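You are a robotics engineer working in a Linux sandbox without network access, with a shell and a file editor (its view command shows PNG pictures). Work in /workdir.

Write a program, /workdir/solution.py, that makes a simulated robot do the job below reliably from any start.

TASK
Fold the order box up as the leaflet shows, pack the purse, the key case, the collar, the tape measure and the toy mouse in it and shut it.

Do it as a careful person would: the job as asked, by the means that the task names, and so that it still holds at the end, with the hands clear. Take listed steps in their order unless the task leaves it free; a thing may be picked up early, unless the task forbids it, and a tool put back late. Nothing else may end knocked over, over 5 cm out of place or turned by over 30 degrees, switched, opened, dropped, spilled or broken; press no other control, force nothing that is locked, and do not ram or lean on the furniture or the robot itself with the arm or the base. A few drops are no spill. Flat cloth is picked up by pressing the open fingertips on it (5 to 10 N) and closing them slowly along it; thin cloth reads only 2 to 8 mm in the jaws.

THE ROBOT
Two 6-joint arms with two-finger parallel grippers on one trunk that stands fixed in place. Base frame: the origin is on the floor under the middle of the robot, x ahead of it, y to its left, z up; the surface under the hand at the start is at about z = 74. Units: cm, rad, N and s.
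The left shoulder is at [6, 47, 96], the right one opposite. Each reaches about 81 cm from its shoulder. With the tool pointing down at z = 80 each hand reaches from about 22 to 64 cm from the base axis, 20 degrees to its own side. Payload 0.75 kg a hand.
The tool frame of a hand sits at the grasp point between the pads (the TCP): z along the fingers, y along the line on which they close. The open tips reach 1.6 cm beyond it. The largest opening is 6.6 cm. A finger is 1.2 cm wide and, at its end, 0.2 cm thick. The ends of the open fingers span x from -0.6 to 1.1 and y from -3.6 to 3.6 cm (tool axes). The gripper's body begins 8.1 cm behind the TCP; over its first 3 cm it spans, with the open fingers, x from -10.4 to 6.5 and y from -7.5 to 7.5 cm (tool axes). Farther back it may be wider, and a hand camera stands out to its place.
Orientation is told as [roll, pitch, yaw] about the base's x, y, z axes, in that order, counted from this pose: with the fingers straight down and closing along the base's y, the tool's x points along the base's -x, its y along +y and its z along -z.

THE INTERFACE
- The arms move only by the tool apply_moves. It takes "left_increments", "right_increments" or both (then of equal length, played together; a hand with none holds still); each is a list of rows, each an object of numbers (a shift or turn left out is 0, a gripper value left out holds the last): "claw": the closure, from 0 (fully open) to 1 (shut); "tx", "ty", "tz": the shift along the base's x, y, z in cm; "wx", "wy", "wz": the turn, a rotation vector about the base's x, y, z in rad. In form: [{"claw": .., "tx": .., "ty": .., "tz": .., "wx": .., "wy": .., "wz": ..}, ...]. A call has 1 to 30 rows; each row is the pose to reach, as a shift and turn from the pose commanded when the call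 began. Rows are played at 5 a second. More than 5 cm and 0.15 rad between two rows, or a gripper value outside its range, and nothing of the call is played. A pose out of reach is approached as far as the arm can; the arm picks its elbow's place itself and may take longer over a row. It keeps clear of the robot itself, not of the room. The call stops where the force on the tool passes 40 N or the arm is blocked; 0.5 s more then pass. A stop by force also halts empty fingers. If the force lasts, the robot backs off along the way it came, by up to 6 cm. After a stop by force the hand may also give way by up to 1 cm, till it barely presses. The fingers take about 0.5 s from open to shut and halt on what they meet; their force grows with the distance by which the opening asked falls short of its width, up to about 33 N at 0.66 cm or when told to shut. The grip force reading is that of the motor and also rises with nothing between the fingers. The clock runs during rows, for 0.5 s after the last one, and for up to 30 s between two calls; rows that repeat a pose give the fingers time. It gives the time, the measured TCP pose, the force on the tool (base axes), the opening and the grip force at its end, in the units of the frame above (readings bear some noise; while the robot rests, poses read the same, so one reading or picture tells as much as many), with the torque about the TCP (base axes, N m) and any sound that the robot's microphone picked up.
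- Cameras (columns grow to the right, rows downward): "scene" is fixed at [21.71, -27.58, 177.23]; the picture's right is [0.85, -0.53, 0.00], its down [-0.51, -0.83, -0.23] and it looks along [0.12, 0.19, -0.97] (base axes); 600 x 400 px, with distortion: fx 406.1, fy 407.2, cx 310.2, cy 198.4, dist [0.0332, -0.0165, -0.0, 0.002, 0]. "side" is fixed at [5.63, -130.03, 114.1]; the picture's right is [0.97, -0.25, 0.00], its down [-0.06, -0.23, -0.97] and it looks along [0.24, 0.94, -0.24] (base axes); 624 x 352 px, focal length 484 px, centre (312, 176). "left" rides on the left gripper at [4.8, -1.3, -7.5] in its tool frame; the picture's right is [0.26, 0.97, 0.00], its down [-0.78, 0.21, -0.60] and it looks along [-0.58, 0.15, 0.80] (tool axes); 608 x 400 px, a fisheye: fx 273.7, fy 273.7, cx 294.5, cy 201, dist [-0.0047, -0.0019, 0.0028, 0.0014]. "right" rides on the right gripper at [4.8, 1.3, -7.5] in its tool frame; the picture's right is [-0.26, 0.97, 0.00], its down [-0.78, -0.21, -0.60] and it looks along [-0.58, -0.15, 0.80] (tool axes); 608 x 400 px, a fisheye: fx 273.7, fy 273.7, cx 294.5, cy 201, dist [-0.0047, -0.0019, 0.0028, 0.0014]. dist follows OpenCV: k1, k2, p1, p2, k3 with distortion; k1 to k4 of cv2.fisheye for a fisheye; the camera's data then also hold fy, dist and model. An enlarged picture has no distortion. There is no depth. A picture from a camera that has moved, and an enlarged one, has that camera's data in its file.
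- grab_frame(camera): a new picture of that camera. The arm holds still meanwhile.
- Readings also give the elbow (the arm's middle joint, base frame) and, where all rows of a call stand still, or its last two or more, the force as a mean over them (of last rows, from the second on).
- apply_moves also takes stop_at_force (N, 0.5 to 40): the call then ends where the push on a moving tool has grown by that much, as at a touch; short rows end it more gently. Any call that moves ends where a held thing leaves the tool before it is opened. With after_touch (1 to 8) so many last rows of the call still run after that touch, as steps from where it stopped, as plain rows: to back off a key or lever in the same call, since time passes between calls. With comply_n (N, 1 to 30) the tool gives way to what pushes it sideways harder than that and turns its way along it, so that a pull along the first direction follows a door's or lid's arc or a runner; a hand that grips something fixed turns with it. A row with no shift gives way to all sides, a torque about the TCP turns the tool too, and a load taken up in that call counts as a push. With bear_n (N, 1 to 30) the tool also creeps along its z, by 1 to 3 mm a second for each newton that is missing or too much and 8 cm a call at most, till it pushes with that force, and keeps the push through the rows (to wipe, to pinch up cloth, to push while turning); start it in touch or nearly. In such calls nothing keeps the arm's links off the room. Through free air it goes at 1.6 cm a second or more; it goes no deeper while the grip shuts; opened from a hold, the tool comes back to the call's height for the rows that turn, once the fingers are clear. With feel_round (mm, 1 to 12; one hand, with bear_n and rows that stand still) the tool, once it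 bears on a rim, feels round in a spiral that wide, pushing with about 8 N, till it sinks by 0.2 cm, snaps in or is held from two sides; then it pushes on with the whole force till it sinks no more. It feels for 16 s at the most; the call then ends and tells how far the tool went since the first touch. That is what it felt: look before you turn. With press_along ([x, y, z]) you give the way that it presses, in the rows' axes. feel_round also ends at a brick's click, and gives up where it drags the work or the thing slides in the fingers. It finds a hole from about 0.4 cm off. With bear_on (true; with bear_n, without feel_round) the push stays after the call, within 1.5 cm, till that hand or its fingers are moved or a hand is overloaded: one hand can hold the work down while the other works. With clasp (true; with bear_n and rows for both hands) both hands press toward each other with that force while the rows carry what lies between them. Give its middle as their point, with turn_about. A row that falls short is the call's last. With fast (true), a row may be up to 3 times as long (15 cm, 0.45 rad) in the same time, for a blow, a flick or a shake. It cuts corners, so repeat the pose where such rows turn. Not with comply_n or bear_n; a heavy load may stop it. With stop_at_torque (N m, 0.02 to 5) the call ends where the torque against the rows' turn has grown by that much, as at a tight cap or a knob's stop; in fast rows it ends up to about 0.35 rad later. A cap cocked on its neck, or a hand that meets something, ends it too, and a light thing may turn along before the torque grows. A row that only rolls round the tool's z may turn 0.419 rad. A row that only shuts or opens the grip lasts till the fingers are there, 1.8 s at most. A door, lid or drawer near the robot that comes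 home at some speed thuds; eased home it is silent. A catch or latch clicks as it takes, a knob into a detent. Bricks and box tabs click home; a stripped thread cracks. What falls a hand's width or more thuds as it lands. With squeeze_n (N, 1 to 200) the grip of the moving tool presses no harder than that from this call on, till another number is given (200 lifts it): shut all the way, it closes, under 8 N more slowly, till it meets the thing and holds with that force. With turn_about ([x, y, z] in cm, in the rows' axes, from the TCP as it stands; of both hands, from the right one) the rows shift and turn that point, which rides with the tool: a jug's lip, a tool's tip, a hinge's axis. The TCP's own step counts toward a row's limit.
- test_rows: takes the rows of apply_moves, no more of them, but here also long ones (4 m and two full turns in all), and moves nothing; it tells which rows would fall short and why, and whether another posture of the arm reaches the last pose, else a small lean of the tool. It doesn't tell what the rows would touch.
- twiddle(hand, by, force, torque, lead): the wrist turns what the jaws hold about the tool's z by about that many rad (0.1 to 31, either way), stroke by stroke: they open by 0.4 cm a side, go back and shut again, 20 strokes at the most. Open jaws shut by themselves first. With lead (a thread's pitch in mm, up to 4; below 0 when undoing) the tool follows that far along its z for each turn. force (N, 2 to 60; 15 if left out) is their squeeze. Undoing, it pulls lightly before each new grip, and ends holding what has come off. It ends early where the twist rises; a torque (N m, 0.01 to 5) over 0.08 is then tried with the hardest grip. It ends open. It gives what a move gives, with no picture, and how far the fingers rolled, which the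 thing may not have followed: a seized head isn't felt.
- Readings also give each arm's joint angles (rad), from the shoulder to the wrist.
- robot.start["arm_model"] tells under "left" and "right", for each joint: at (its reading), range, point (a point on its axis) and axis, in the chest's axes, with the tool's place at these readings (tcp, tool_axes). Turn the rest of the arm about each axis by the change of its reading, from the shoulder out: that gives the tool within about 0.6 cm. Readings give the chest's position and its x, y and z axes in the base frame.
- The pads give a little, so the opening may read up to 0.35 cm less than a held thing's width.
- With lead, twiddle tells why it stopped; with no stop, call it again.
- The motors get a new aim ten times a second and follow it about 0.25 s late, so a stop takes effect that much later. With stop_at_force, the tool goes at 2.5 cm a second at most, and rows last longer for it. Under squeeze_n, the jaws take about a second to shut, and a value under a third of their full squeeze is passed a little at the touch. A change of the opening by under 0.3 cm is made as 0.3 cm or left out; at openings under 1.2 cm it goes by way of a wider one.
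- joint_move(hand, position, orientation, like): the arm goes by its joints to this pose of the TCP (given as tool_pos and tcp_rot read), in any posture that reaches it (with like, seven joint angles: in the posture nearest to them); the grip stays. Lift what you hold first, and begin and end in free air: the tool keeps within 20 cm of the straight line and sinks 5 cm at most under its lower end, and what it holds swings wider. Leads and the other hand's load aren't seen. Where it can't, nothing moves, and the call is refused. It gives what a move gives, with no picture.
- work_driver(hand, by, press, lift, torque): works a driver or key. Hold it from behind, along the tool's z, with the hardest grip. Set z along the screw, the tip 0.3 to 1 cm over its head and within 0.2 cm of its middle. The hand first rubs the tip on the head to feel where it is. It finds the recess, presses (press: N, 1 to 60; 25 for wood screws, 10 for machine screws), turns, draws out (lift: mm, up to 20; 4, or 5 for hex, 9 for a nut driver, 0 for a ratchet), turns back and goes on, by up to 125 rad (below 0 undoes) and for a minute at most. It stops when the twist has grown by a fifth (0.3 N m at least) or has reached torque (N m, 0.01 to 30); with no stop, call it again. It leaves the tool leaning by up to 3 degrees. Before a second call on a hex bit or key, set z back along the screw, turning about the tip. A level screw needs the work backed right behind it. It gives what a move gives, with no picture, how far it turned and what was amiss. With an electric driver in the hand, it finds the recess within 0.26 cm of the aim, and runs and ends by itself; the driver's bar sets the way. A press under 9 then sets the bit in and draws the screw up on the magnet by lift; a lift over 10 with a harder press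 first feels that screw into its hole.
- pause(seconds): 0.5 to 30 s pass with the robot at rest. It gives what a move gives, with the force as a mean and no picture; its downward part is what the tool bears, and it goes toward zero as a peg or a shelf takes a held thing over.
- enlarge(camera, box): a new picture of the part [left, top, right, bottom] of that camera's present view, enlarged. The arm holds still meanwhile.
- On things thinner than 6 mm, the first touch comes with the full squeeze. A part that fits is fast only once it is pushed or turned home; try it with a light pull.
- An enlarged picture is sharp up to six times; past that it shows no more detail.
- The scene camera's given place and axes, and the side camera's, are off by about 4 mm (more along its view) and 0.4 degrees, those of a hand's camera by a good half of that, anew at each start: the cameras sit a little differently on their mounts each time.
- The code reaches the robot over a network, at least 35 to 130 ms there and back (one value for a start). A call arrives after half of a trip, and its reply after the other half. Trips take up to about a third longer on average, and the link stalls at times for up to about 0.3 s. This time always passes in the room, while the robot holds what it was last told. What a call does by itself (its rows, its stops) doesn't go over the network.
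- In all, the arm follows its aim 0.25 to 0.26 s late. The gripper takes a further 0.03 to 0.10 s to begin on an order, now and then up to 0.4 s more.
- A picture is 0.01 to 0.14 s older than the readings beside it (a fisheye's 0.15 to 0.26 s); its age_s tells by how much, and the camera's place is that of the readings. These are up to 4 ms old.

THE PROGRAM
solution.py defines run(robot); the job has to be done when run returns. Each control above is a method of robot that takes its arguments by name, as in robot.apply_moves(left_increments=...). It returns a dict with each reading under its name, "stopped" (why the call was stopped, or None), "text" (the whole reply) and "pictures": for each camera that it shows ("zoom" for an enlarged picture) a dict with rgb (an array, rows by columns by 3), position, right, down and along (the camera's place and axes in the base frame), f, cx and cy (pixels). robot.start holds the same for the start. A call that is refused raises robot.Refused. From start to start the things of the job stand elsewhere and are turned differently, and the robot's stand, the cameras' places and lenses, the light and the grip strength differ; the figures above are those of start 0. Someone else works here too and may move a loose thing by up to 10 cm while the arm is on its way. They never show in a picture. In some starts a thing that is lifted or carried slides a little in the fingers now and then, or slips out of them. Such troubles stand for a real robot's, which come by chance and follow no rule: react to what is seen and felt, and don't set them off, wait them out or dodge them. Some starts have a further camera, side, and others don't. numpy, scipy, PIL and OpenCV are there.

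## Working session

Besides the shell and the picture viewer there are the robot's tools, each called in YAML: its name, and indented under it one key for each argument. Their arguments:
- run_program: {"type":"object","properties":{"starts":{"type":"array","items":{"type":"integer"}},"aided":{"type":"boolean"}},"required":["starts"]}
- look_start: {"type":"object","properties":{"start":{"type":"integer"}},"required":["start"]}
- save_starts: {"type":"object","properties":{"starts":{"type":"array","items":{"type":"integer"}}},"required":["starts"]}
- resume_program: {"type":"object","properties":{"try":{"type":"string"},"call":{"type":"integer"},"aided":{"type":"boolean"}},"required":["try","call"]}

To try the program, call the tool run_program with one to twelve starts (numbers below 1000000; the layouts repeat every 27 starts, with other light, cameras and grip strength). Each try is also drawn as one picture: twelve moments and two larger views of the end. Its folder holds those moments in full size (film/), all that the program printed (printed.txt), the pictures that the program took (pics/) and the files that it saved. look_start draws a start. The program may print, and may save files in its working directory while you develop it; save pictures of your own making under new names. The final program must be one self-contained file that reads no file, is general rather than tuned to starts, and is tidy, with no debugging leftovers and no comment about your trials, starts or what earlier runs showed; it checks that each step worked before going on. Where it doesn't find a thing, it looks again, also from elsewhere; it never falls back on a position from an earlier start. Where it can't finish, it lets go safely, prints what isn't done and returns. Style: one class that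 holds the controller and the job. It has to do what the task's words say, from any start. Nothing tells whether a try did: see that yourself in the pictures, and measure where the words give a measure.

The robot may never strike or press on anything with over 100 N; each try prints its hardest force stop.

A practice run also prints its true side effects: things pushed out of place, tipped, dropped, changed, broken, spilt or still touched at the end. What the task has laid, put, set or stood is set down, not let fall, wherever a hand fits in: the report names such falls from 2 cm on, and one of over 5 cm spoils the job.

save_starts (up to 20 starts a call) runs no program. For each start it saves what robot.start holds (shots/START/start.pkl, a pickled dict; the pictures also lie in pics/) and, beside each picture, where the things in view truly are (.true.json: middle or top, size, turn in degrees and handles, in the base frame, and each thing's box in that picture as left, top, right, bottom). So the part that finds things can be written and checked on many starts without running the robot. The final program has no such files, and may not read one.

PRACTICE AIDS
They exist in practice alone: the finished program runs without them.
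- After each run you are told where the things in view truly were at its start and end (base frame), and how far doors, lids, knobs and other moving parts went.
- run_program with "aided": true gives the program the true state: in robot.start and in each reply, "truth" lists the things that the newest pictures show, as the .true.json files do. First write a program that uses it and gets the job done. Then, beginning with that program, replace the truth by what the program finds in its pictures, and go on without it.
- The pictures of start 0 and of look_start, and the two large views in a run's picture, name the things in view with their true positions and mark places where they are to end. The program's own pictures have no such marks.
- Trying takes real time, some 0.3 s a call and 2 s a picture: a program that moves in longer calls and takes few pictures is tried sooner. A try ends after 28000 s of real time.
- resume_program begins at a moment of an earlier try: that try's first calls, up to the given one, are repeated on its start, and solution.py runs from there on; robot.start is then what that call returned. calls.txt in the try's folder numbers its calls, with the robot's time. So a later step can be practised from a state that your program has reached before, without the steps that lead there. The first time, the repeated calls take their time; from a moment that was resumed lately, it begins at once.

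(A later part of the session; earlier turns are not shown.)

```bash
cd /workdir; cat src/30_fold.py
```

```text
    # ---------------------------------------------------------------- folding

    def stance(self, side, toward, tilt=0., lean=0., skew=0., bulge=1):
        """Tool axes for a pair of fingers, and which of them stands on the given side (box axes).

        tilt lowers that finger, lean lays the hand over toward the second direction, skew turns it
        about the upright; the hand's bulge points that way too (1) or the other way (-1).
        """
        tilt, lean, skew = np.radians([tilt, lean, skew])
        side, toward = self.along(*side), self.along(*toward)
        out, over = side * np.cos(skew) + toward * np.sin(skew), toward * np.cos(skew) - side * np.sin(skew)
        back = (UP * np.cos(tilt) + out * np.sin(tilt)) * np.cos(lean) + over * np.sin(lean)
        tool = axes(-back, out * np.cos(tilt) - UP * np.sin(tilt))
        return (tool, 1) if tool[:, 0] @ toward * bulge < 0 else (tool * [-1, -1, 1], -1)

    def leaning(self, hand, point, lean):
        """Tool axes of a hand that leans toward its shoulder, its bulge on the upper side."""
        home = unit((self.arms[hand].point[1] - point) * [1, 1, 0])
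        tool = axes(-UP * np.cos(np.radians(lean)) - home * np.sin(np.radians(lean)), np.cross(UP, home))
        return tool if tool[:, 0] @ home > 0 else tool * [-1, -1, 1]

    def shift_blank(self, place, front=11):
        """Slides the flat blank to a place, a fingertip of each hand pressing on it."""
        spots = {hand: (np.clip(32 - self.at(0, v)[0], 0, 6), v) for hand, v in zip(HANDS, (front, -18))}
        tools = {hand: self.leaning(hand, self.at(*spots[hand]), 25 if hand == 'left' else 10) for hand in HANDS}
        self.play({hand: self.flight(hand, self.at(*spots[hand], 7), tools[hand], 0) for hand in HANDS})
        self.play({hand: self.line(hand, [self.at(*spots[hand], 1.2)], step=2.5) for hand in HANDS})
        self.play({hand: self.line(hand, [(self.at(*spots[hand], .3), None, None, -9 * UP)], step=.4) for hand in HANDS})
        travel = {hand: self.at(*spots[hand], 0, place) - self.at(*spots[hand]) for hand in HANDS}
        count = int(max(map(np.linalg.norm, travel.values())) / .8) + 1
        between = [self.box + (place - self.box) * share for share in np.arange(1, count + 1) / count]
        self.play({hand: [self.line(hand, [(self.at(*spots[hand], .3, box), None, None, 4 * unit(travel[hand]) - 9 * UP)],
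                                    step=99)[-1] for box in between] for hand in HANDS}, rest=1)
        self.play({hand: self.line(hand, [(self.at(*spots[hand], height, place), None, None, FREE) for height in (.8, 8)])
                   for hand in HANDS})

    def touch_down(self, hand, point, newtons, finger=0):
        """Sets a fingertip on a surface near this point and presses so hard; gives the point of touch."""
        self.move(hand, point + .9 * UP, finger=finger, step=3)
        self.move(hand, point + .1 * UP, (point, None, None, -newtons * UP), finger=finger, step=.45)
        return np.r_[point[:2], self.tip(hand, finger)[2]]

    def insist(self, hand, point, direction, finger=0, most=22):
        """Pushes harder along a direction till the fingertip has come as far as this point."""
        push = max(self.arms[hand].push @ direction, 0)
        for _ in range(5):
            short = (point - self.tip(hand, finger)) @ direction
            if short < .12 or push >= most:
                break
            push = min(push + 2 + 7 * short, most)
            self.move(hand, (point, None, None, push * direction), finger=finger, rest=1)

    def hold(self, hand, v, lean, opening, newtons):
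        """Presses the base panel on the table, leaning toward the hand's own side."""
        if self.holder == hand:
            return
        self.park(*HANDS)
        tool, _ = self.stance((1, 0), (0, 1 if hand == 'left' else -1), lean=lean)
        spot = self.at(0, v, CARD + .1 + .6 * np.sin(np.radians(lean)))
        self.fly(hand, spot + 8.5 * tool[:, 2] / tool[2, 2], tool, opening)
        self.touch_down(hand, spot, newtons)
        self.holder = hand

    def crack(self, edge, side, width, toward, bulge, roll, span, hand='right'):
        """Starts a flat panel's crease and gives a picture of it.

        One fingertip pins the card behind the crease, the other bites on the cut edge, and the hand rolls
        over the first.  A short first stroke leaves the edge a little off the table for a better bite.
        """
        def tool(tilt):
            return self.stance(side, toward, tilt, 0, 0, bulge)[0]

        def roll_to(*tilts, rest=0):
            self.move(hand, *((pivot, tool(tilt), None, press) for tilt in tilts), finger=-outer, step=9, rest=rest)

        def bite(opening, newtons, tilt):
            if self.merge:
                self.move(hand, (pivot, tool(tilt), opening, press), finger=-outer, step=9, rest=6, squeeze_n=newtons)
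                arm.opening = self.width(hand)
            else:
                self.grip(hand, opening, newtons)
            log.append(self.width(hand))

        def twist():
            return np.cross(out, UP) @ self.reply[hand + '_torque']

        arm, out, outer = self.arms[hand], self.along(*side), self.stance(side, toward, 0, 0, 0, bulge)[1]
        spot, press, level = self.at(*edge, .1) + .4 * out, -22 * UP - 2 * out, 3.4
        self.fly(hand, spot + 6 * UP - out, tool(level), min(OPEN, width + span), outer)
        self.touch_down(hand, spot, 7, outer)
        self.move(hand, (spot - .7 * out, None, None, -7 * UP - 4 * out), finger=outer, step=.3)
        spot = np.r_[self.tip(hand, outer)[:2], spot[2]]
        level = 2.4
        self.move(hand, (spot, None, None, press), (spot, tool(level)), finger=outer)
        first = twist()
        while level > -.5 and twist() > max(first - .4, -.35):      # till the inner fingertip takes the load
            level -= .3
            self.move(hand, (spot, tool(level)), finger=outer)
        log=[level,self.width(hand)]; t0=self.reply['time']
        self.grip(hand, width - .1, 8); log.append(self.width(hand))
        pivot = np.r_[self.tip(hand, -outer)[:2], self.table + .25]
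        roll_to(level - .8, level - 1.6)
        self.peek(hand,'first',edge,outer)
        self.move(hand, (pivot, None, min(OPEN, arm.opening + .45)), finger=-outer, rest=3)
        roll_to(level - .7, level + .2)
        self.peek(hand,'back',edge,outer)
        bite(width - .3, 13, level + .2)
        self.peek(hand,'bite',edge,outer)
        roll_to(*(level - np.array([1, 2.5, 4, 6])), *np.arange(-7, -roll - 1, -3), rest=8)
        print('  crack',self.merge,np.round(log+[self.width(hand)],2),'g',self.reply[hand + '_grip_force'],'F',np.linalg.norm(self.reply[hand+'_ft_force']).round(),'dt',round(self.reply['time']-t0))
        pivot = self.tip(hand, -outer)
        self.move(hand, (pivot, None, min(OPEN, arm.opening + .5), FREE), (pivot + .8 * UP, None, OPEN),
                  pivot + 7 * UP - 6 * out, finger=-outer)
        self.grip(hand, OPEN, 200)
        return self.snap(hand)

    def fold_over(self, name, hinge, side, toward, width, angle, dwell, lean, tilt=3., slide=0., hand='right'):
        """Hooks a started panel by its edge and lays it over, so that it stays standing; gives a picture of it."""
        def ray(degrees):
            return out * np.cos(np.radians(degrees)) + UP * np.sin(np.radians(degrees))

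        tool, finger = self.stance(side, toward, tilt, lean)
        hinge, out, over = self.at(*hinge, .1 + .6 * np.sin(np.radians(lean))), self.along(*side), self.along(*toward)
        now, reach = self.folds[name], width - 1.2
        below = hinge + width * ray(now) - min(1.5, width * ray(now)[2] - .1) * UP
        self.fly(hand, np.r_[(below + 1.2 * out)[:2], hinge[2] + 8], tool, OPEN, finger)
        self.move(hand, below + 1.2 * out + 1.4 * UP, finger=finger, step=3)
        self.move(hand, below + 1.2 * out, below + .2 * out, below - .6 * out + .4 * UP,
                  *(hinge + width * ray(degrees) - .8 * out - 1.2 * UP for degrees in (30, 45, 60) if degrees > now + 12),
                  *[(hinge + reach * ray(80) + slide * over, None, 2.5)] * int(now < 60),
                  *((hinge + reach * ray(degrees) + slide * over, None, 2.5) for degrees in np.linspace(100, angle, 3)),
                  finger=finger, step=.9)
        self.insist(hand, hinge + reach * ray(angle) + slide * over, ray(angle + 90), finger)
        d=self.tip(hand,finger)-hinge; print('  tip angle',round(np.degrees(np.arctan2(d[2],d@out))),'r',round(np.hypot(d[2],d@out),1),'push',np.linalg.norm(self.arms[hand].push).round())
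        self.see('  over', hinge, half=9)
        self.wait(dwell)
        self.move(hand, *((hinge + radius * ray(degrees) + slide * over, None, None, FREE)
                          for radius, degrees in ((reach, angle - 25), (reach, .62 * angle), (width + 1.5, .6 * angle))),
                  (hinge + 12 * UP + slide * over, None, OPEN), finger=finger, step=1.2, rest=2)
        return self.snap(hand)

    def fold_ear(self, name, hand, lean):
        """Sweeps an ear round with the outer fingertip, low down, then squeezes it toward its wall; gives a picture."""
        def spot(beyond, inside):
            return self.at((9.1 - inside) * su, (8.25 + beyond) * sv, 1.7)

        def arc(radius, degrees):
            return spot(radius * np.cos(np.radians(degrees)), radius * np.sin(np.radians(degrees)))

        su, sv, now = 1 if 'far' in name else -1, 1 if 'front' in name else -1, round(self.folds[name])
        tilted, outer = self.stance((su, 0), (0, sv), 4, lean)
        tool = self.stance((su, 0), (0, sv), 0, lean)[0]
        self.fly(hand, arc(5.2, now - 30) + 7 * UP, tilted, OPEN, outer)
        self.move(hand, arc(5.2, now - 30), finger=outer)
        self.move(hand, *(arc(4.5, degrees) for degrees in np.linspace(now, 100, 6)),
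                  (spot(-.6, 2.5), tool, 2.), spot(1.1, 2.5), finger=outer, step=.9)
        self.move(hand, (spot(1.1, -1.8), None, 6.3), (spot(-1.5, -1.5), None, 5.8), (spot(-2.5, -.3), None, 3.8),
                  (spot(-3.4, 0), None, 2.2), finger=outer, step=.9)
        self.see('  squeezed', spot(0, 0), half=9)
        self.wait(3)
        self.move(hand, (spot(-2.5, -.2), None, 3.8), (spot(-1.5, -.4), None, 4.8), (spot(1.5, -1), None, 5.4),
                  spot(2.5, -1), spot(4, -1) + 6 * UP, (spot(5, -.5) + 10 * UP, None, OPEN), finger=outer, step=1.2, rest=2)
        return self.snap(hand)

    def raise_front(self, hand='left'):
        """Hooks the inner wall's edge and lifts the front wall against the ears, which sets its crease."""
        def arc(radius, degrees):
            return self.at(0, 8.45 + radius * np.cos(np.radians(degrees)), radius * np.sin(np.radians(degrees)))

        tool, outer = self.stance((0, 1), (-1, 0), 30, 0, 0, -1)
        self.fly(hand, self.at(0, 20.6, 7), tool, OPEN, outer)
        self.move(hand, self.at(0, 20.6, 1.5), finger=outer, step=3)
        self.move(hand, self.at(0, 20.6, .4), self.at(0, 18.2, .5), arc(9.7, 15),
                  *(arc(9.6, degrees) for degrees in (30, 45, 60, 75, 90, 102)), finger=outer, step=.9)
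        self.see('  up', self.at(0, 8, 4), half=11)
        self.wait(2)
        self.move(hand, arc(9.6, 75), arc(10.5, 55), arc(14, 48), finger=outer, step=2)
        self.see('  free', self.at(0, 10, 4), half=11)

    def astride(self, v, z, tilt, opening, newtons=0.):
        """A stop for the inner one of two fingers on either side of the front wall."""
        return self.at(0, v, z), self.stance((0, 1), (-1, 0), tilt, 14, 0, -1)[0], opening, -newtons * UP

    def roll_front(self, hand='left'):
        """Rolls the inner wall over the ears with one finger while the other backs the wall."""
        stop, inner = self.astride, -self.stance((0, 1), (-1, 0), 0, 0, 0, -1)[1]
        self.fly(hand, *stop(17.5, 8, 12, 5.4)[:3], inner)
        self.move(hand, self.at(0, 14, 8), self.at(0, 10.5, 9.2), stop(6.4, 9.7, 12, 5.6), stop(4.9, 8.7, 12, 5.6),
                  stop(4, 7.2, 11, 5.6), finger=inner, step=.9)
        self.move(hand, stop(3.8, 5.6, 10, 5.2), stop(4.2, 4.2, 6, 4.5), stop(5, 2.6, 3, 3.7, 4), stop(6, 1.5, 0, 2.6, 4),
                  stop(6.2, .5, 0, 2.4, 8), finger=inner, step=.5, rest=1)
        self.see('  low', self.at(0, 8, 4), half=11); self.show(hand,'  ',inner)
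        # The tabs have to ride over the base, so the finger pushes at the very foot and lifts a little.
        self.move(hand, stop(6.2, .5, 0, 2.4), stop(7, .65, 0, 1.55), stop(7.9, .9, 0, .6), finger=inner, step=.3, rest=2)

    def straddle_front(self, hand='left'):
        """Comes down over the rolled front wall with a finger on either side."""
        stop, inner = self.astride, -self.stance((0, 1), (-1, 0), 0, 0, 0, -1)[1]
        self.fly(hand, *stop(5.5, 9, 0, 4.8)[:3], inner)
        self.move(hand, stop(5.5, 1.8, 0, 4.8), stop(7.9, 1.6, 0, .6), finger=inner, step=.9, rest=2)

    def seat_front(self, hand='left'):
        """Pinches the wall, wipes the tabs down into their slots with a light grip and presses them home."""
        self.grip(hand, 0, 200)
        self.see('  pinched', self.at(0, 8, 4), half=11); self.show(hand)
        self.grip(hand, 0, 6)
        self.move(hand, (self.tip(hand) - .4 * UP, None, None, -18 * UP), step=.2, rest=3)
        self.see('  wiped', self.at(0, 8, 4), half=11); self.show(hand)
        self.grip(hand, 3, 200)
        self.move(hand, (self.at(0, 8.2, 1), None, None, FREE), self.at(0, 8.2, 8))
        top, tool = self.at(0, 8.2, 5.5), self.stance((1, 0), (0, 1), lean=5)[0]
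        self.fly(hand, top + 2.5 * UP, tool, 0)
        self.touch_down(hand, top, 20)
        self.see('  seated', self.at(0, 8, 4), half=11)
        self.move(hand, (top + UP, None, None, FREE), (top + 7 * UP, None, OPEN), rest=2)
        return self.snap(hand)

    def swung(self, degrees, length=1., height=0.):
        """A length along a panel that has swung up from the back by so many degrees, and a height over it."""
        c, s = np.cos(np.radians(degrees)), np.sin(np.radians(degrees))
        return self.along(0, height * s - length * c, length * s + height * c)

    def lift_lid(self, hand='right'):
        """Lifts the lid by its near wing, which swivels between the pads; the pull bends the back wall's crease."""
        def stop(degrees, length=14.8, height=3., opening=None, pull=0.):
            normal = self.along(-1, 0) + self.swung(degrees, 0, .22)
            fingers = self.swung(.2 * degrees, 0, -1)
            tool = axes(fingers - unit(normal) * (fingers @ unit(normal)), normal)
            return hinge + self.swung(degrees, length, height), tool, opening, self.swung(degrees, pull, .6 * pull)

        hinge = self.at(-8.15, -8.45)
        self.fly(hand, *stop(0, height=9, opening=5)[:3])
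        self.move(hand, stop(0))
        self.grip(hand, 0, 12, 2)
        self.move(hand, *(stop(degrees, pull=3.5) for degrees in range(8, 65, 8)))
        self.see('  lifted', self.at(0, -18, 6), half=18, both=1); self.show(hand)
        self.wait(3)
        self.move(hand, *(stop(degrees) for degrees in (54, 44, 34, 26)), rest=1)
        self.see('  lowered', self.at(0, -18, 6), half=18, both=1); self.show(hand)
        self.move(hand, stop(26, opening=4), stop(32, 15, 10, 4), step=2.5)
        self.grip(hand, OPEN, 200)
        return self.snap(hand)

    def push_lid(self, wall, lid, length, lean, push=0.):
        """A stop for the closed fingers on the lid's outside, at these angles of the back wall and the lid."""
        point = self.at(0, -8.45) + self.swung(wall, 5.55) + self.swung(wall + lid, length, -.45)
        return point, self.stance((1, 0), (0, -1), lean=lean)[0], 0, self.swung(wall + lid, 0, push)

    def raise_lid(self, hand='right'):
        """Goes under the lid and pushes the back wall upright."""
        self.fly(hand, self.at(0, -33, 14), self.stance((1, 0), (0, -1), lean=45)[0], 0)
        self.move(hand, self.at(0, -32, 3), self.at(0, -26.3, 3), step=2.5)
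        self.see('  under', self.at(0, -18, 6), half=18, both=1)
        self.move(hand, *(self.push_lid(wall, lid, 13 + wall / 100, 45) for wall, lid in
                          ((20, 0), (35, 2), (50, 4), (65, 6), (80, 8), (92, 12))), step=2)
        self.see('  up', self.at(0, -10, 10), half=18, both=1)
        self.wait(8)
        self.move(hand, self.push_lid(75, 5, 14, 45), self.push_lid(50, 0, 16, 45), (self.at(0, -31, 18), None, OPEN), step=2.5, rest=2)
        return self.snap(hand)

    def shut(self):
        """The right hand swings the lid over and backs the box; the left one tucks the flap in and presses the lid home."""
        def flap(lid, bend, off=.15):
            corner = self.at(0, -8.45, 5.55) + self.swung(90 + lid, 16.1)
            return corner + self.swung(90 + lid + bend, 2.3, -off)

        def tool(tilt):
            return self.stance((0, 1), (-1, 0), tilt, 5, 0, -1)[0]

        P = self.at(0, 0, 6)
        top, front = self.at(0, 8.2, 5.6), self.stance((0, 1), (-1, 0), 0, 0, 0, -1)[1]
        self.fly('left', top + 4 * UP, self.stance((1, 0), (0, 1), lean=40)[0], 0)
        self.touch_down('left', top + self.along(0, -.1, .3), 12)
        self.fly('right', self.at(0, -32, 16), *self.push_lid(0, 0, 0, 45)[1:3])
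        self.move('right', self.at(0, -30, 5), step=3)
        self.move('right', *(self.push_lid(wall, lid, 13 + wall / 100, 45) for wall, lid in
                             ((25, 0), (35, 2), (50, 4), (65, 6), (80, 8), (92, 12), (91, 30), (91, 47))), step=1.6)
        self.see('  over', P, half=14)
        self.move('left', (top + self.along(0, .3, .9), None, None, FREE), self.at(0, 13, 12), step=2.5)
        self.fly('left', self.at(0, 11, 21), tool(35), 0)
        self.see('  left off', P, half=14);
        self.move('left', flap(45, 62, 2), flap(45, 62), flap(56, 68), step=1)
        self.see('  taken', P, half=14)
        self.move('right', self.at(0, -3, 18), self.at(0, -10, 12), self.at(0, -10.3, 4.3), step=2.5)
        self.move('right', self.at(0, -8.95, 4.3), step=.5)
        self.move('left', (flap(57, 70), tool(15), 5), finger=front, step=.8)
        self.see('  straddled', P, half=14);
        for lid, bend in ((60, 85), (64, 102), (69, 112), (75, 112), (80.5, 106)):
            self.move('left', flap(lid, bend), finger=front, step=.5, rest=1)
            self.see(f'  tuck {lid} {bend}', P, half=11); self.show('left','',front)
        self.move('left', (self.at(0, 2.4, 6.5), tool(0), 6), (self.at(0, 2.5, 5.7), tool(-8)),
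                  (self.at(0, 2.5, 5.6), None, None, -10 * UP), finger=-front, step=.5, rest=5)
        self.see('  pressed', P, half=11, both=1); self.show('left','',-front)
        self.play({'left': self.line('left', [(self.at(0, 2.5, 6.5), None, None, FREE), self.at(0, 5, 14)], -front, step=1),
                   'right': self.line('right', [self.at(0, -11, 5), self.at(0, -13, 14)], step=1)})
        self.holder = None
        self.park('right')
        self.fly('left', self.at(0, 17, 12), self.stance((1, 0), (0, 1), lean=25, bulge=-1)[0], OPEN, rest=2)
        return self.snap('left')
```

```bash
cd /workdir; cat src/40_job.py; cat dev/devbase.py; cat dev/x7.py; cat dev/x8.py; cat dev/mk.sh
```

```text
    # ---------------------------------------------------------------- the job

    def attempt(self, action, names, expected, settings):
        """Does an action that gives a picture; then finds the box afresh, and how these panels stand."""
        try:
            cam = action()
        except Trouble as trouble:
            print('  TROUBLE',trouble)
            self.let_go()
            cam = self.overhead(self.at(0, -7), 30)
        self.folds.update(zip(names, expected))
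        self.look()
        self.judge(cam, names, settings)
        return self.folds[names[0]]

    def bend(self, name, action, expected, least, angles):
        """Repeats an action till the panel stands at so many degrees at least."""
        for _ in range(5):
            if self.attempt(action, [name], [expected], [[angle] for angle in angles]) >= least:
                return
        raise Trouble(f'the {name} does not fold')

    def place(self, x, y, degrees=0., front=11., within=.7):
        """Slides the box till it lies at a place."""
        place = np.array([x, y, np.radians(degrees)])
        for attempt in range(5):
            if np.abs((self.box - place) * [1, 1, 22]).max() < within + .2 * attempt:
                return
            self.park(*HANDS)
            self.shift_blank(place + (place - self.box) * [0, 0, .35], front)       # it turns less than the fingers
            self.box = place
            self.look()
        raise Trouble('the box does not slide to its place')

    def prepare(self):
        for hand in HANDS:
            self.synchronise(hand)
        self.park(*HANDS)
        for hand in HANDS:
            self.survey(hand)
        self.map_table()

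    def clear_room(self):
        for name in sorted(GOODS, key=lambda name: -self.goods[name][1]):
            self.bring(name, into_box=False)
        self.look()

    def start_crease(self, name, place, *how, **options):
        def action():
            self.place(*place, **options)
            return self.crack(*how)

        self.bend(name, action, 12, 6, range(0, 31))

    def start_creases(self):
        near, far = min(45., self.leaflet - 16.5), min(40.5, self.leaflet - 17.2)
        self.start_crease('inner wall', (36.7, -15.3, 7), (-2.2, 19.69), (0, 1), 5.39, (1, 0), 1, 39, .72, front=16.5)
        self.start_crease('near wall', (near, -13), (-14.53, -4), (-1, 0), 5.43, (0, -1), -1, 33, .8)
        self.start_crease('near wing', (near, -13), (-13.45, -23), (-1, 0), 4.65, (0, -1), -1, 31, 1.1, within=1.6)
        self.start_crease('far wall', (far, -13), (14.53, -5), (1, 0), 5.43, (0, -1), -1, 31, .8)
        self.start_crease('far wing', (far, -13), (13.45, -23), (1, 0), 4.65, (0, -1), -1, 30, 1.1, within=1.6)
        self.start_crease('flap', (far, -8.2), (0, -34.7), (0, -1), 4.6, (1, 0), 1, 30, 1.1)

    def stand(self, name, hold, expected, least, *how, **options):
        def action():
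            self.hold('left', *hold)
            return self.fold_over(name, *how, **options)

        self.bend(name, action, expected, least, range(0, 120))

    def raise_sides(self):
        self.place(min(40.5, self.leaflet - 17.2), -8.2)
        self.stand('near wall', (5, 28, 4, 18), 89, 80, (-9.1, -2), (-1, 0), (0, -1), 5.43, 150, 18, lean=6, tilt=8, slide=4)
        self.stand('far wall', (5, 28, 4, 18), 90, 80, (9.1, -3), (1, 0), (0, -1), 5.43, 145, 18, lean=16, slide=2)

    def turn_ear(self, name, hand, lean):
        def action():
            self.hold(*(('left', 5, 28, 4, 18) if hand == 'right' else ('right', -3.6, 35, 0, 18)))
            return self.fold_ear(name, hand, lean)

        self.folds[name] = -28
        self.bend(name, action, 88, 70, range(-60, 120, 2))

    def turn_ears(self):
        self.turn_ear('far back ear', 'right', 18)
        self.turn_ear('near back ear', 'right', 18)
        self.turn_ear('near front ear', 'left', 20)
        self.turn_ear('far front ear', 'left', 30)

    def lock_front(self):
        def action():
            self.hold('right', -3.6, 35, 0, 18)
            if self.folds['front wall'] < 30:
                self.raise_front()
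            self.roll_front() if self.folds['front wall'] < 80 else self.straddle_front()
            return self.seat_front()

        locked, self.clicks = (90, 88, 92), 0
        for _ in range(5):
            standing = self.attempt(action, ('front wall', 'wall top', 'inner wall'), locked,
                                    [(0, 0, 11), (48, 0, 13), (50, 52, 61), locked]) > 80
            print('  clicks',self.clicks)
            if standing and self.clicks >= 2:
                self.standing = True
                return
        raise Trouble('the front wall does not lock')

    def ready_lid(self):
        self.place(38.8, 4.8, front=1.5)
        hold = (-15.5, 35, 5, 21)
        self.stand('near wing', hold, 95, 86, (-8.8, -24), (-1, 0), (0, -1), 4.65, 161, 5, lean=16)
        self.stand('far wing', hold, 97, 86, (8.8, -24), (1, 0), (0, -1), 4.65, 160, 5, lean=16)
        self.stand('flap', hold, 65, 45, (2, -30.1), (0, -1), (1, 0), 4.6, 118, 3, lean=5, tilt=20)
        self.park(*HANDS)

    def raise_back(self):
        def lift():
            self.hold('left', -1, 28, 4.5, 18)
            return self.lift_lid()

        def push():
            self.hold('left', -1, 28, 4.5, 18)
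            return self.raise_lid()

        self.bend('back wall', lift, 18, 10, range(0, 60))
        self.bend('back wall', push, 34, 24, range(0, 70))

    def pack(self):
        self.park(*HANDS)
        self.look()
        for name in GOODS:
            self.bring(name, into_box=True)
        self.look()

    def close(self):
        shut = (90, 90, 90)
        for _ in range(3):
            self.attempt(self.shut, ('back wall', 'lid', 'flap'), shut,
                         [shut, *((wall, lid, 68) for wall in range(30, 91, 6) for lid in range(0, 79, 6))])
            if self.folds['lid'] == 90:
                return
            self.look()
        raise Trouble('the lid does not shut')

import pickle
np.set_printoptions(precision=2, suppress=True, linewidth=170)
class Counting:
    """robot proxy that counts calls and keeps the truth"""
    def __init__(s, robot, n=0, truth=None):
        s._r=robot; s.n=n; s.truth=truth or {}; s.start=robot.start; s.Refused=robot.Refused; s._note(robot.start)
    def _note(s,r):
        for t in r.get('truth',[]): s.truth[t['name']]=dict(t,n=s.n)
    def __getattr__(s,k):
        f=getattr(s._r,k)
        def call(**kw):
            r=f(**kw); s.n+=1; s._note(r)
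            if k=='apply_moves':
                odd=[l for l in r['text'].split('\n') if l and not l.startswith(('left_','right_','chest','time','stops so far','left joints','right joints'))]
                if odd: print('NOTE',s.n,odd)
            return r
        return call
class Dev(BoxJob):
    carrying=False
    def save(s,tag):
        st={k:v for k,v in vars(s).items() if k not in('robot','reply')}
        pickle.dump((st,s.robot.n,s.robot.truth),open(f'st_{tag}.pkl','wb')); print('SAVED',tag,'call',s.robot.n,'t',s.reply['time'])
    @classmethod
    def load(c,robot,run,tag):
        st,n,truth=pickle.load(open(f'/workdir/runs/{run}/st_{tag}.pkl','rb'))
        s=c.__new__(c); s.__dict__.update(st); s.robot=Counting(robot,n,truth); s.reply=robot.start
        for h,a in s.arms.items():
            if not hasattr(a,'last'): s.settle(h)
            if not hasattr(a,'lost'): a.lost=False
            if not hasattr(a,'parked'): a.parked=False
        for k,v in dict(folds=dict.fromkeys(PANELS,0.),holder=None,standing=False,leaflet=60.).items(): s.__dict__.setdefault(k,v)
        return s
    def tf(s):
        return ' '.join(''.join(w[0] for w in k[10:].split()).upper()+str(round(v['now']))+('?' if v.get('n',0)<s.robot.n-1 else '') for k,v in sorted(s.robot.truth.items(),key=lambda kv:kv[0].split()[-1]) if 'now' in v and abs(v['now'])>1.5 and (not getattr(s,'only',0) or any(w in k for w in s.only)))
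    def see(s,tag='',P=None,cam='side',half=16,both=0):
        if both:
            s.overhead(s.at(0,-8,5),22)
        c=s.__dict__.get('side') if cam=='side' else None
        P=s.at(0,0,2) if P is None else P
        if c is None: s.overhead(P,half)
        else:
            size=np.array(c.image.shape[1::-1],float); h=size*min(.5,c.fx*half/np.linalg.norm(P-c.position)/size[1])
            m=np.clip(project(c,P),h,size-h); s.robot.enlarge(camera='side',box=np.r_[m-h,m+h].round().astype(int).tolist())
        t=s.robot.truth.get('order box',{})
        print(tag,t.get('centre'),round(t.get('yaw',0)%360-180),t.get('tilt'),s.tf(),s.wall())
    def wall(s):
        T=s.robot.truth; l=T.get('order box lid')
        if not l or l.get('n',0)<s.robot.n-1: return ''
        d=(np.array(l['centre'])-T['order box']['centre'])@turn(np.radians(T['order box']['yaw']-180)*UP); B=np.radians(l['now'])
        return 'A%.0f'%np.degrees(np.arctan2(d[2],-d[1]-8.45)-np.arctan2(8.05*np.sin(B),5.55+8.05*np.cos(B)))
    def true_pose(s):
        if getattr(s,'dry',0): return
        s.overhead(s.at(0,-10),28); T=s.robot.truth; c=np.array(T['order box']['centre'][:2]); d=c-T['order box lid']['centre'][:2] if abs(T['order box back wall']['now'])<3 else None
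        yaw=np.radians(T['order box']['yaw']%360-180) if d is None else np.arctan2(-d[0],d[1]); b=s.box; s.box=np.r_[c,yaw]; print('true pose',s.box*[1,1,57.3],'off',(s.box-b)*[1,1,57.3],s.tf())
    def peek(s,h,tag,edge,outer):
        if getattr(s,'dry',0) or not getattr(s,'verbose',0): return
        s.overhead(s.at(*edge),9); o,i=s.local(s.tip(h,outer)),s.local(s.tip(h,-outer)); k=int(abs(edge[1])>15 and abs(edge[0])<9)
        n={(1,0):['left side'],(-1,0):['right side'],(1,1):['left lid wing'],(-1,1):['right lid wing']}[(np.sign(edge[0]),int(edge[1]<-15))] if not k else ['wall top','inner wall'] if edge[1]>0 else ['lid flap']
        print(f'  {tag:6s}',[s.robot.truth['order box '+m]['now'] for m in n],f'O {o[k]:.2f} {o[2]:.2f} I {i[k]:.2f} {i[2]:.2f} w {s.reply[h+"_grip_width"]:.2f} g {s.reply[h+"_grip_force"]:.1f} F {np.linalg.norm(s.reply[h+"_ft_force"]):.0f}')
    def show(s,h,tag='',finger=0):
        print(tag,h[0],'tip',s.local(s.tip(h,finger)),'err',s.local(s.tip(h,finger))-s.local(s.aim(h,finger)),'F',np.array(s.reply[h+'_ft_force']),'w',s.reply[h+'_grip_width'],s.reply.get(h+'_grip_force'))
def fresh(robot):
    j=Dev(Counting(robot))
    if 'side' in robot.start['pictures']: j.side=j.camera(robot.start['pictures']['side'])
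    return j
SHORT={'inner wall':'inner wall','wall top':'wall top','front wall':'front wall','back wall':'back wall','lid':'lid','flap':'lid flap'}
for _a,_b in (('far','left'),('near','right')): SHORT.update({_a+' wall':_b+' side',_a+' front ear':_b+' front ear',_a+' back ear':_b+' back ear',_a+' wing':_b+' lid wing'})
def _look(s):
    BoxJob.look(s); T=s.robot.truth; t=T.get('order box')
    s.__dict__.setdefault('looks',0); s.looks+=1
    if not t: print('look',s.robot.n,s.box*[1,1,57.3],s.quality[:2],{k:round(v) for k,v in s.seen.items() if abs(v)>2}); return
    e=s.box[:2]-t['centre'][:2]; s.__dict__.setdefault('gauge',e)
    ab=lambda k:''.join(w[0] for w in k.split()).upper()+('g' if 'wing' in k else '')
    out=[]
    for k,n in SHORT.items():
        v=T.get('order box '+n,{}); now=v.get('now',0)
        if (abs(now)>2 or s.folds[k]) and not (s.__dict__.setdefault('told',{}).get(k,(99,))[0]-now)**2<4: out.append(f"{ab(k)}{now:.0f}{'?' if v.get('n',0)<s.robot.n else ''}/{s.seen[k]:.0f}"); s.told[k]=(now,)
    print(f'look {s.robot.n} t{s.reply["time"]:.0f}',s.box*[1,1,57.3],'err',e-s.gauge,f'{(np.degrees(s.box[2])-t["yaw"])%360-180:.1f} q{s.quality[1]}/{s.quality[0]}',*out)
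Dev.look=_look
_see=Dev.see; Dev.see=lambda s,*a,**k:_see(s,*a,**k) if getattr(s,'verbose',0) else None
_show=Dev.show; Dev.show=lambda s,*a,**k:_show(s,*a,**k) if getattr(s,'verbose',0) else None
STAGES=('prepare','clear_room','start_creases','raise_sides','turn_ears','lock_front','ready_lid','raise_back','pack','close')
def stages(j,first='prepare',last='close'):
    for k in STAGES[STAGES.index(first):STAGES.index(last)+1]:
        print('==',k)
        try: getattr(j,k)()
        except Trouble as e: print('FAILED',k,e); return
        j.save(k)
def _snap(s,hand):
    c=BoxJob.snap(s,hand); c.truth={k:s.robot.truth['order box '+n]['now'] for k,n in SHORT.items() if s.robot.truth.get('order box '+n,{}).get('n')==s.robot.n}; return c
Dev.snap=_snap
def _judge(s,cam,names,settings):
    before=dict(s.folds); BoxJob.judge(s,cam,names,settings); tr=getattr(cam,'truth',{})
    s.__dict__.setdefault('judged',0); s.judged+=1
    c=SimpleNamespace(**{**vars(cam),'image':cam.image.round().astype(np.uint8)})
    pickle.dump((c,s.box,s.table,before,names,list(settings),s.white),open(f'jd_{s.judged:02d}.pkl','wb'))
    print('JUDGE',s.judged,names[0],'est',[s.folds[k] for k in names],'true',[tr.get(k) for k in names])
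    if getattr(s,'cheat',0) and any(k in tr for k in names):
        s.folds.update(zip(names,min(settings,key=lambda x:sum(abs(a-tr[k]) for a,k in zip(x,names) if k in tr))))
    s.save(f'j{s.judged}')
Dev.judge=_judge; Dev.merge=0; Dev.clicks=0
import contextlib
def run(robot):
    with open('log.txt','w',buffering=1) as f, contextlib.redirect_stdout(f):
        j=fresh(robot); j.cheat=1; j.merge=int(abs(robot.start['pictures']['scene']['position'][0])*100)%2
        stages(j)
def again(robot,run,tag='clear_room',**folds):
    j=Dev.load(robot,run,tag); j.take(robot.start); j.verbose=1
    for h,a in j.arms.items(): a.opening=j.width(h); a.parked=False; j.synchronise(h)
    j.folds.update({k.replace('_',' '):v for k,v in folds.items()}); j.park(*HANDS); j.search(j.overhead()); j.look(); return j
def run(robot):
    if robot.start['time']>500:
        j=again(robot,'074_start24',inner_wall=11,near_wall=13,near_wing=31,far_wall=25)
        j.crack('right',(13.45, -23), (1, 0), 4.65, (0, -1), -1, 30); j.look()
    else:
        j=again(robot,'074_start16',inner_wall=11,near_wall=13,near_wing=14,far_wall=12,far_wing=11)
        j.crack('right',(0, -34.7), (0, -1), 4.6, (1, 0), 1, 30); j.look()
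#!/bin/bash
cd /workdir; cat src/[0-8]*.py dev/devbase.py dev/$1.py > solution.py; python3 -m py_compile solution.py
```

```bash
cd /workdir; cat src/20_sight.py
```

```text
    # ---------------------------------------------------------------- cameras

    @staticmethod
    def camera(picture):
        return SimpleNamespace(
            image=cv2.GaussianBlur(np.asarray(picture['rgb'], np.float32), (0, 0), .6),
            position=np.array(picture['position'], float),
            axes=np.array([picture['right'], picture['down'], picture['along']], float).T,
            fx=picture['f'], fy=picture.get('fy', picture['f']), cx=picture['cx'], cy=picture['cy'],
            dist=picture.get('dist'), model=picture.get('model'))

    def overhead(self, centre=None, radius=None):
        """A picture of the scene camera, enlarged about a point if one is given."""
        if centre is None:
            picture = self.robot.grab_frame(camera='scene')['pictures']['scene']
        else:
            size = np.array(self.scene.image.shape[1::-1], float)
            half = size * min(.5, self.scene.fx * radius / np.linalg.norm(centre - self.scene.position) / size[1])
            middle = np.clip(project(self.scene, centre), half, size - half)
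            box = np.r_[middle - half, middle + half].round().astype(int).tolist()
            picture = self.robot.enlarge(camera='scene', box=box)['pictures']['zoom']
        cam = self.camera(picture)
        cam.hand, cam.given = None, (cam.position, cam.axes)
        return nudged(cam, self.scene_error)

    def snap(self, hand):
        """A picture of a hand's camera, placed where that camera truly is."""
        arm, reply = self.arms[hand], self.reply
        cam = self.camera(self.robot.grab_frame(camera=hand)['pictures'][hand])
        tool = Rotation.from_euler('xyz', reply[hand + '_tcp_rot']).as_matrix() @ HOME
        cam.mount = tool.T @ (cam.position - reply[hand + '_tool_pos']), tool.T @ cam.axes
        cam.hand, cam.read, cam.way = hand, arm.read.copy(), arm.way.copy()
        cam.weight = self.forward(arm, arm.read).weight
        cam.position, cam.axes = self.mounted(cam, arm.error)
        return cam

    def mounted(self, cam, error):
        pose = self.forward(self.arms[cam.hand], cam.read + self.deviation(error, cam.way, cam.weight))
        return pose.tcp + pose.tool @ (cam.mount[0] + error[18:21]), pose.tool @ turn(error[21:]) @ cam.mount[1]

    # ---------------------------------------------------------------- the blank

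    def at(self, u, v, z=0., box=None):
        x, y, _ = self.box if box is None else box
        return self.along(u, v, z, box) + [x, y, self.table]

    def along(self, u, v, z=0., box=None):
        yaw = (self.box if box is None else box)[2]
        return np.stack(np.broadcast_arrays(u, v, z), -1) @ turn(yaw * UP).T

    def local(self, point):
        return (point - self.at(0, 0)) @ turn(self.box[2] * UP)

    def panels(self, box=None, folds=None):
        """The corners of every panel, in the base frame."""
        box = self.box if box is None else box
        frames, corners = {None: (turn(box[2] * UP), self.at(0, 0, CARD / 2, box))}, []
        for (name, (parent, (du, dv), outline)), degrees in zip(PANELS.items(), self.folds.values() if folds is None else folds):
            (rot, shift), outline = frames[parent], np.c_[outline, np.zeros(len(outline))]
            step = turn(np.radians(degrees) * np.array([dv, -du, 0]))
            frames[name] = rot, shift = rot @ step, shift + rot @ (outline[0] - step @ outline[0])
            corners.append(outline @ rot.T + shift + CARD / 2 * UP)
        return corners

    @staticmethod
    def rim(panels):
        """Points all round each panel, and points a little farther along its edge."""
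        corners = np.concatenate(panels)
        return BETWEEN[0] @ corners, BETWEEN[1] @ corners

    @staticmethod
    def silhouette(polygons, shape):
        mask = np.zeros(shape[:2], np.uint8)
        for polygon in polygons:
            cv2.fillPoly(mask, [np.clip(polygon * 8, -1e5, 1e5).round().astype(np.int32)], 1, shift=3)
        return mask

    def edges(self, cam, panels, reach):
        """Seeks the box's outline against the table, up to reach pixels off: which rim points, where, which way."""
        points, ahead = self.rim(panels)
        pixels = project(cam, points)
        run = project(cam, ahead) - pixels
        out = run[:, ::-1] * [1, -1] / (np.linalg.norm(run, axis=1)[:, None] + 1e-9)
        mask = self.silhouette(np.split(pixels, np.cumsum(BETWEEN[2])[:-1]), cam.image.shape)
        inside = [np.max([ndimage.map_coordinates(mask, (pixels + side * gap * out).T[::-1], order=0)
                          for gap in (2.5, 4, 6)], 0).astype(int) for side in (-1, 1)]
        out *= (inside[0] - inside[1])[:, None]
        steps = np.arange(-reach - 3, reach + 3.01, .5)
        colour = sample(cam.image, pixels[:, None] + steps[:, None] * out[:, None]) + 5
        red, blue = colour[..., 0], colour[..., 2]
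        drop = blue[:, 4:-8] - blue[:, 8:-4]
        pale = np.log(blue / red)
        card = (pale[:, :-12] - pale[:, 12:] > .15) & (blue[:, :-12] > 80) & (red[:, 12:] > .45 * red[:, :-12])
        score, rows = np.where(card, drop, 0), np.arange(len(points))
        best = np.clip(score.argmax(1), 1, drop.shape[1] - 2)
        before, peak, after = (drop[rows, best + k] for k in (-1, 0, 1))
        found = (score[rows, best] > 10) & (peak >= before) & (peak >= after)
        offset = steps[6:-6][best] + .25 * (before - after) / np.minimum(before - 2 * peak + after, -1e-3)
        return found, (pixels + offset[:, None] * out)[found], out[found]

    def register(self, cam, reaches):
        """Places the camera so that the flat blank fits its picture; None if it does not."""
        panels, change = self.panels(), np.zeros(6)
        for reach in reaches:
            found, pixels, out = self.edges(nudged(cam, change), panels, reach)
            if found.sum() < 40:
                return None
            points = self.rim(panels)[0][found]
            fit = least_squares(lambda x: np.r_[((project(nudged(cam, x), points) - pixels) * out).sum(1), .3 * x[:3], 3 * x[3:]],
                                change, loss='cauchy', f_scale=max(reach / 6, .3))
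            change = fit.x
        if (np.abs(fit.fun[:-6]) < .5).sum() < max(40, .7 * found.sum()):
            return None
        placed = nudged(cam, change)
        spread = np.linalg.inv(fit.jac.T @ fit.jac) * .3 ** 2
        return SimpleNamespace(position=self.local(placed.position), axes=turn(-self.box[2] * UP) @ placed.axes,
                               spread=spread)

    def locate(self, cam, reaches=(16, 8, 4, 2), least=50):
        """Fits the box's place and its folds to its outline in a picture; True if they fit."""
        def misses(x):
            off = ((project(cam, self.rim(self.panels(x[:3], x[3:]))[0][found]) - pixels) * out).sum(1)
            return np.r_[off / np.sqrt(1 + (off / max(reach / 5, .6)) ** 2), (x - expected) / doubt]

        expected = x = np.r_[self.box, list(self.folds.values())]
        doubt = np.array([3, 3, .2] + [3 if degrees else .2 for degrees in self.folds.values()])
        for reach in reaches:
            found, pixels, out = self.edges(cam, self.panels(x[:3], x[3:]), reach)
            if found.sum() < least:
                return False
            fit = least_squares(misses, x, x_scale=doubt, max_nfev=12)
            x = fit.x
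        spread = np.sqrt(np.diag(np.linalg.inv(fit.jac.T @ fit.jac)))
        self.quality = found.sum(), (np.abs(fit.fun[:-len(x)]) < .5).sum(), spread[:3] * [1, 1, 20]
        if (np.abs(fit.fun[:-len(x)]) < .5).sum() < max(least, .6 * found.sum()) or (spread[:3] * [1, 1, 20]).max() > .25:
            return False
        self.box, self.seen = x[:3], dict(zip(PANELS, x[3:]))
        return True

    def judge(self, cam, names, settings):
        """Takes that setting of these panels' folds which fits a picture best, by outline and brown cut edges."""
        rgb = (cam.image + 4) / self.white[cam.hand]
        pale, lit = np.log(rgb[..., 2] / rgb[..., 0]), rgb.max(-1) > .25
        card = np.where(lit, np.clip((pale + .22) / .1, -1, 1), -.1)
        lines = cv2.dilate(cv2.morphologyEx(pale, cv2.MORPH_BLACKHAT, np.ones((7, 7))), np.ones((3, 3)))
        lines = np.clip(lines / .12, 0, 1) * ndimage.binary_erosion(lit, iterations=3)
        own = np.repeat([name in names for name in PANELS], BETWEEN[2])
        scores = []
        for setting in settings:
            pixels = project(cam, self.rim(self.panels(folds={**self.folds, **dict(zip(names, setting))}.values()))[0])
            mask = self.silhouette(np.split(pixels, np.cumsum(BETWEEN[2])[:-1]), card.shape)
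            scores.append((card * mask).sum() + 30 * ndimage.map_coordinates(lines, pixels[own].T[::-1], order=1).sum())
        self.folds.update(zip(names, settings[np.argmax(scores)]))

    def plan_view(self, cam, grid, height=0.):
        """The picture's colours at these points of the table's plan."""
        return sample(cam.image, project(cam, np.insert(grid, 2, self.table + height, -1))) + 4

    def balance(self, cam):
        """Notes the colour of white in this camera: by the flat blank and, as that may glare, the wood round it."""
        card, wood = (self.at(*plan(1, (-13 - more, -28 - more), (13 + more, 13 + more)).reshape(-1, 2).T)[:, :2]
                      for more in (0, 12))
        colours = self.plan_view(cam, card)
        self.white[cam.hand] = np.median(colours[colours[:, 1] > .75 * np.percentile(colours[:, 1], 95)], 0)
        tint, light = self.tints(cam, wood)
        tint = tint[(np.linalg.norm(tint - WOOD, axis=1) < .15) & (light > .5)]
        if len(tint) > 50:
            self.white[cam.hand][::2] *= np.exp(np.median(tint, 0) - WOOD)

    def tints(self, cam, grid, height=0.):
        """Colour and brightness at these points of the table's plan."""
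        rgb = self.plan_view(cam, grid, height) / self.white[cam.hand]
        return np.log(rgb[..., ::2] / rgb[..., 1:2]), rgb.max(-1)

    def search(self, cam):
        """Seeks the box, folded as it should be by now, anywhere on the table."""
        view = self.plan_view(cam, plan(2))
        pale, bright = np.log(view[..., 2] / view[..., 0]), view[..., 1]
        lit = bright > .55 * np.percentile(bright, 90)
        card = np.where(lit & (pale > np.percentile(pale[lit], [20, 85]).mean()), 1, -1).astype(np.float32)
        card = cv2.copyMakeBorder(card, 80, 80, 80, 80, cv2.BORDER_CONSTANT, value=-1)
        best, (x, y, turned) = (-np.inf,), self.box
        for yaw in turned + np.radians(np.arange(-60, 61, 3) if self.places else np.arange(-180, 180, 3)):
            shadows = (cam.position + (corners - cam.position) * (self.table - cam.position[2]) / (corners[:, 2:] - cam.position[2])
                       for corners in self.panels((x, y, yaw)))
            inside = self.silhouette([(shadow[:, 1::-1] - [y, x]) * 2 + 80 for shadow in shadows], (161, 161))
            ring = cv2.dilate(inside, np.ones((11, 11))) - inside
            score = cv2.matchTemplate(card, (inside / inside.sum() - ring / ring.sum()).astype(np.float32), cv2.TM_CCORR)
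            if self.places:
                score -= np.linalg.norm(plan(2) - [x, y], axis=-1) > 16
            row, column = np.unravel_index(score.argmax(), score.shape)
            best = max(best, (score.max(), 10 + row / 2, -75 + column / 2, yaw))
        self.box = np.array(best[1:])

    def look(self):
        """Finds the box afresh; the hands go out of the view, though one that holds it only if it must."""
        self.park(*(hand for hand in HANDS if hand != self.holder))
        was = self.box
        for attempt in range(3):
            if attempt:
                self.park(*HANDS)
                self.search(self.overhead())
            if self.locate(self.overhead(self.at(0, -7), 30 + 6 * attempt), least=50 if self.holder else 80):
                return
            self.box = was
        raise Trouble('the box is not to be seen')

    def viewpoints(self, hand):
        """Fingertip places and tool axes from which a hand sees the flat blank, with its joints set variously."""
        side = 1 if hand == 'left' else -1
        for u, v, z, lean, yaw in ((-8, 13, 15, 0, -70), (4, 12, 14, 20, -130), (3, 10, 14, 30, -80),
                                   (-10, 7, 14, 20, 10), (-6, 20, 12, 0, -110), (-10, 10, 14, 0, -20)):
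            tool = turn([-side * np.radians(lean), 0, 0]) @ turn(side * np.radians(yaw) * UP) @ HOME
            point = np.maximum(self.at(u, side * (v + 3) - 3, z), [29, -99, 0])
            for nearer in range(0, 24, 2):
                q = self.posture(hand, point + [0, side * nearer, 0] - tool @ TIP, tool)
                if q is not None and q[2] > .6:
                    yield point + [0, side * nearer, 0], tool
                    break

    def survey(self, hand):
        """Looks at the flat blank from all round, and fits the arms' errors; the hands are parked."""
        for _ in range(3):
            self.search(self.overhead())
            self.look()
            views, place = [], len(self.places)
            for point, tool in self.viewpoints(hand):
                self.fly(hand, point, tool, OPEN, rest=2)
                cam = self.snap(hand)
                seen = self.register(cam, (35, 20, 10, 4, 2))
                if seen:
                    if hand not in self.white:
                        self.balance(cam)
                    cam.image = None
                    views.append((hand, place, cam, seen))
            self.park(hand)
            before, cam = self.box.copy(), self.overhead(self.at(0, -7), 32)
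            seen = self.locate(cam) and np.abs((self.box - before) * [1, 1, 20]).max() < .3 and self.register(cam, (5, 2))
            if seen and len(views) >= 4:
                self.places.append(self.box.copy())
                self.views += [*views, (None, place, cam.given, seen)]
                return self.calibrate()
        raise Trouble(f'the {hand} hand does not get a good look at the flat box')

    def calibrate(self):
        """Fits the arms' errors, the scene camera's and the blank's places to all views of the blank."""
        floor = np.diag([.04] * 3 + [.002] * 3) ** 2
        weights = [np.linalg.cholesky(np.linalg.inv(seen.spread + (floor if hand else floor / 100))).T
                   for hand, _, _, seen in self.views]

        def misses(x):
            errors, scene, places = dict(zip(HANDS, x[:48].reshape(2, 24))), x[48:54], x[55:].reshape(-1, 3)
            out = [(errors[hand] - ERROR_MEAN) / ERROR_SPREAD for hand in HANDS]
            out += [scene / ([.5] * 3 + [.007] * 3), [(x[54] - 74) / .3], (places - self.places).ravel() / 5]
            for (hand, place, cam, seen), weight in zip(self.views, weights):
                position, rot = self.mounted(cam, errors[hand]) if hand else (cam[0] + scene[:3], turn(scene[3:]) @ cam[1])
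                frame = turn(places[place, 2] * UP)
                out.append(weight @ np.r_[frame @ seen.position + [*places[place, :2], x[54]] - position,
                                          rotvec(frame @ seen.axes @ rot.T)])
            return np.concatenate(out)

        start = np.r_[self.arms['left'].error, self.arms['right'].error, self.scene_error, self.table,
                      np.ravel(self.places)]
        fit = least_squares(misses, start, x_scale='jac', max_nfev=10)
        fit = least_squares(misses, fit.x, loss='soft_l1', f_scale=2, x_scale='jac', max_nfev=15)
        self.arms['left'].error, self.arms['right'].error = fit.x[:24], fit.x[24:48]
        self.scene_error, self.table = fit.x[48:54], fit.x[54]
        self.places = list(fit.x[55:].reshape(-1, 3))
        self.box = self.places[-1].copy()
        self.misfit = fit.fun[55 + 3 * len(self.places):].reshape(-1, 6)
        for hand in HANDS:
            self.settle(hand)
```

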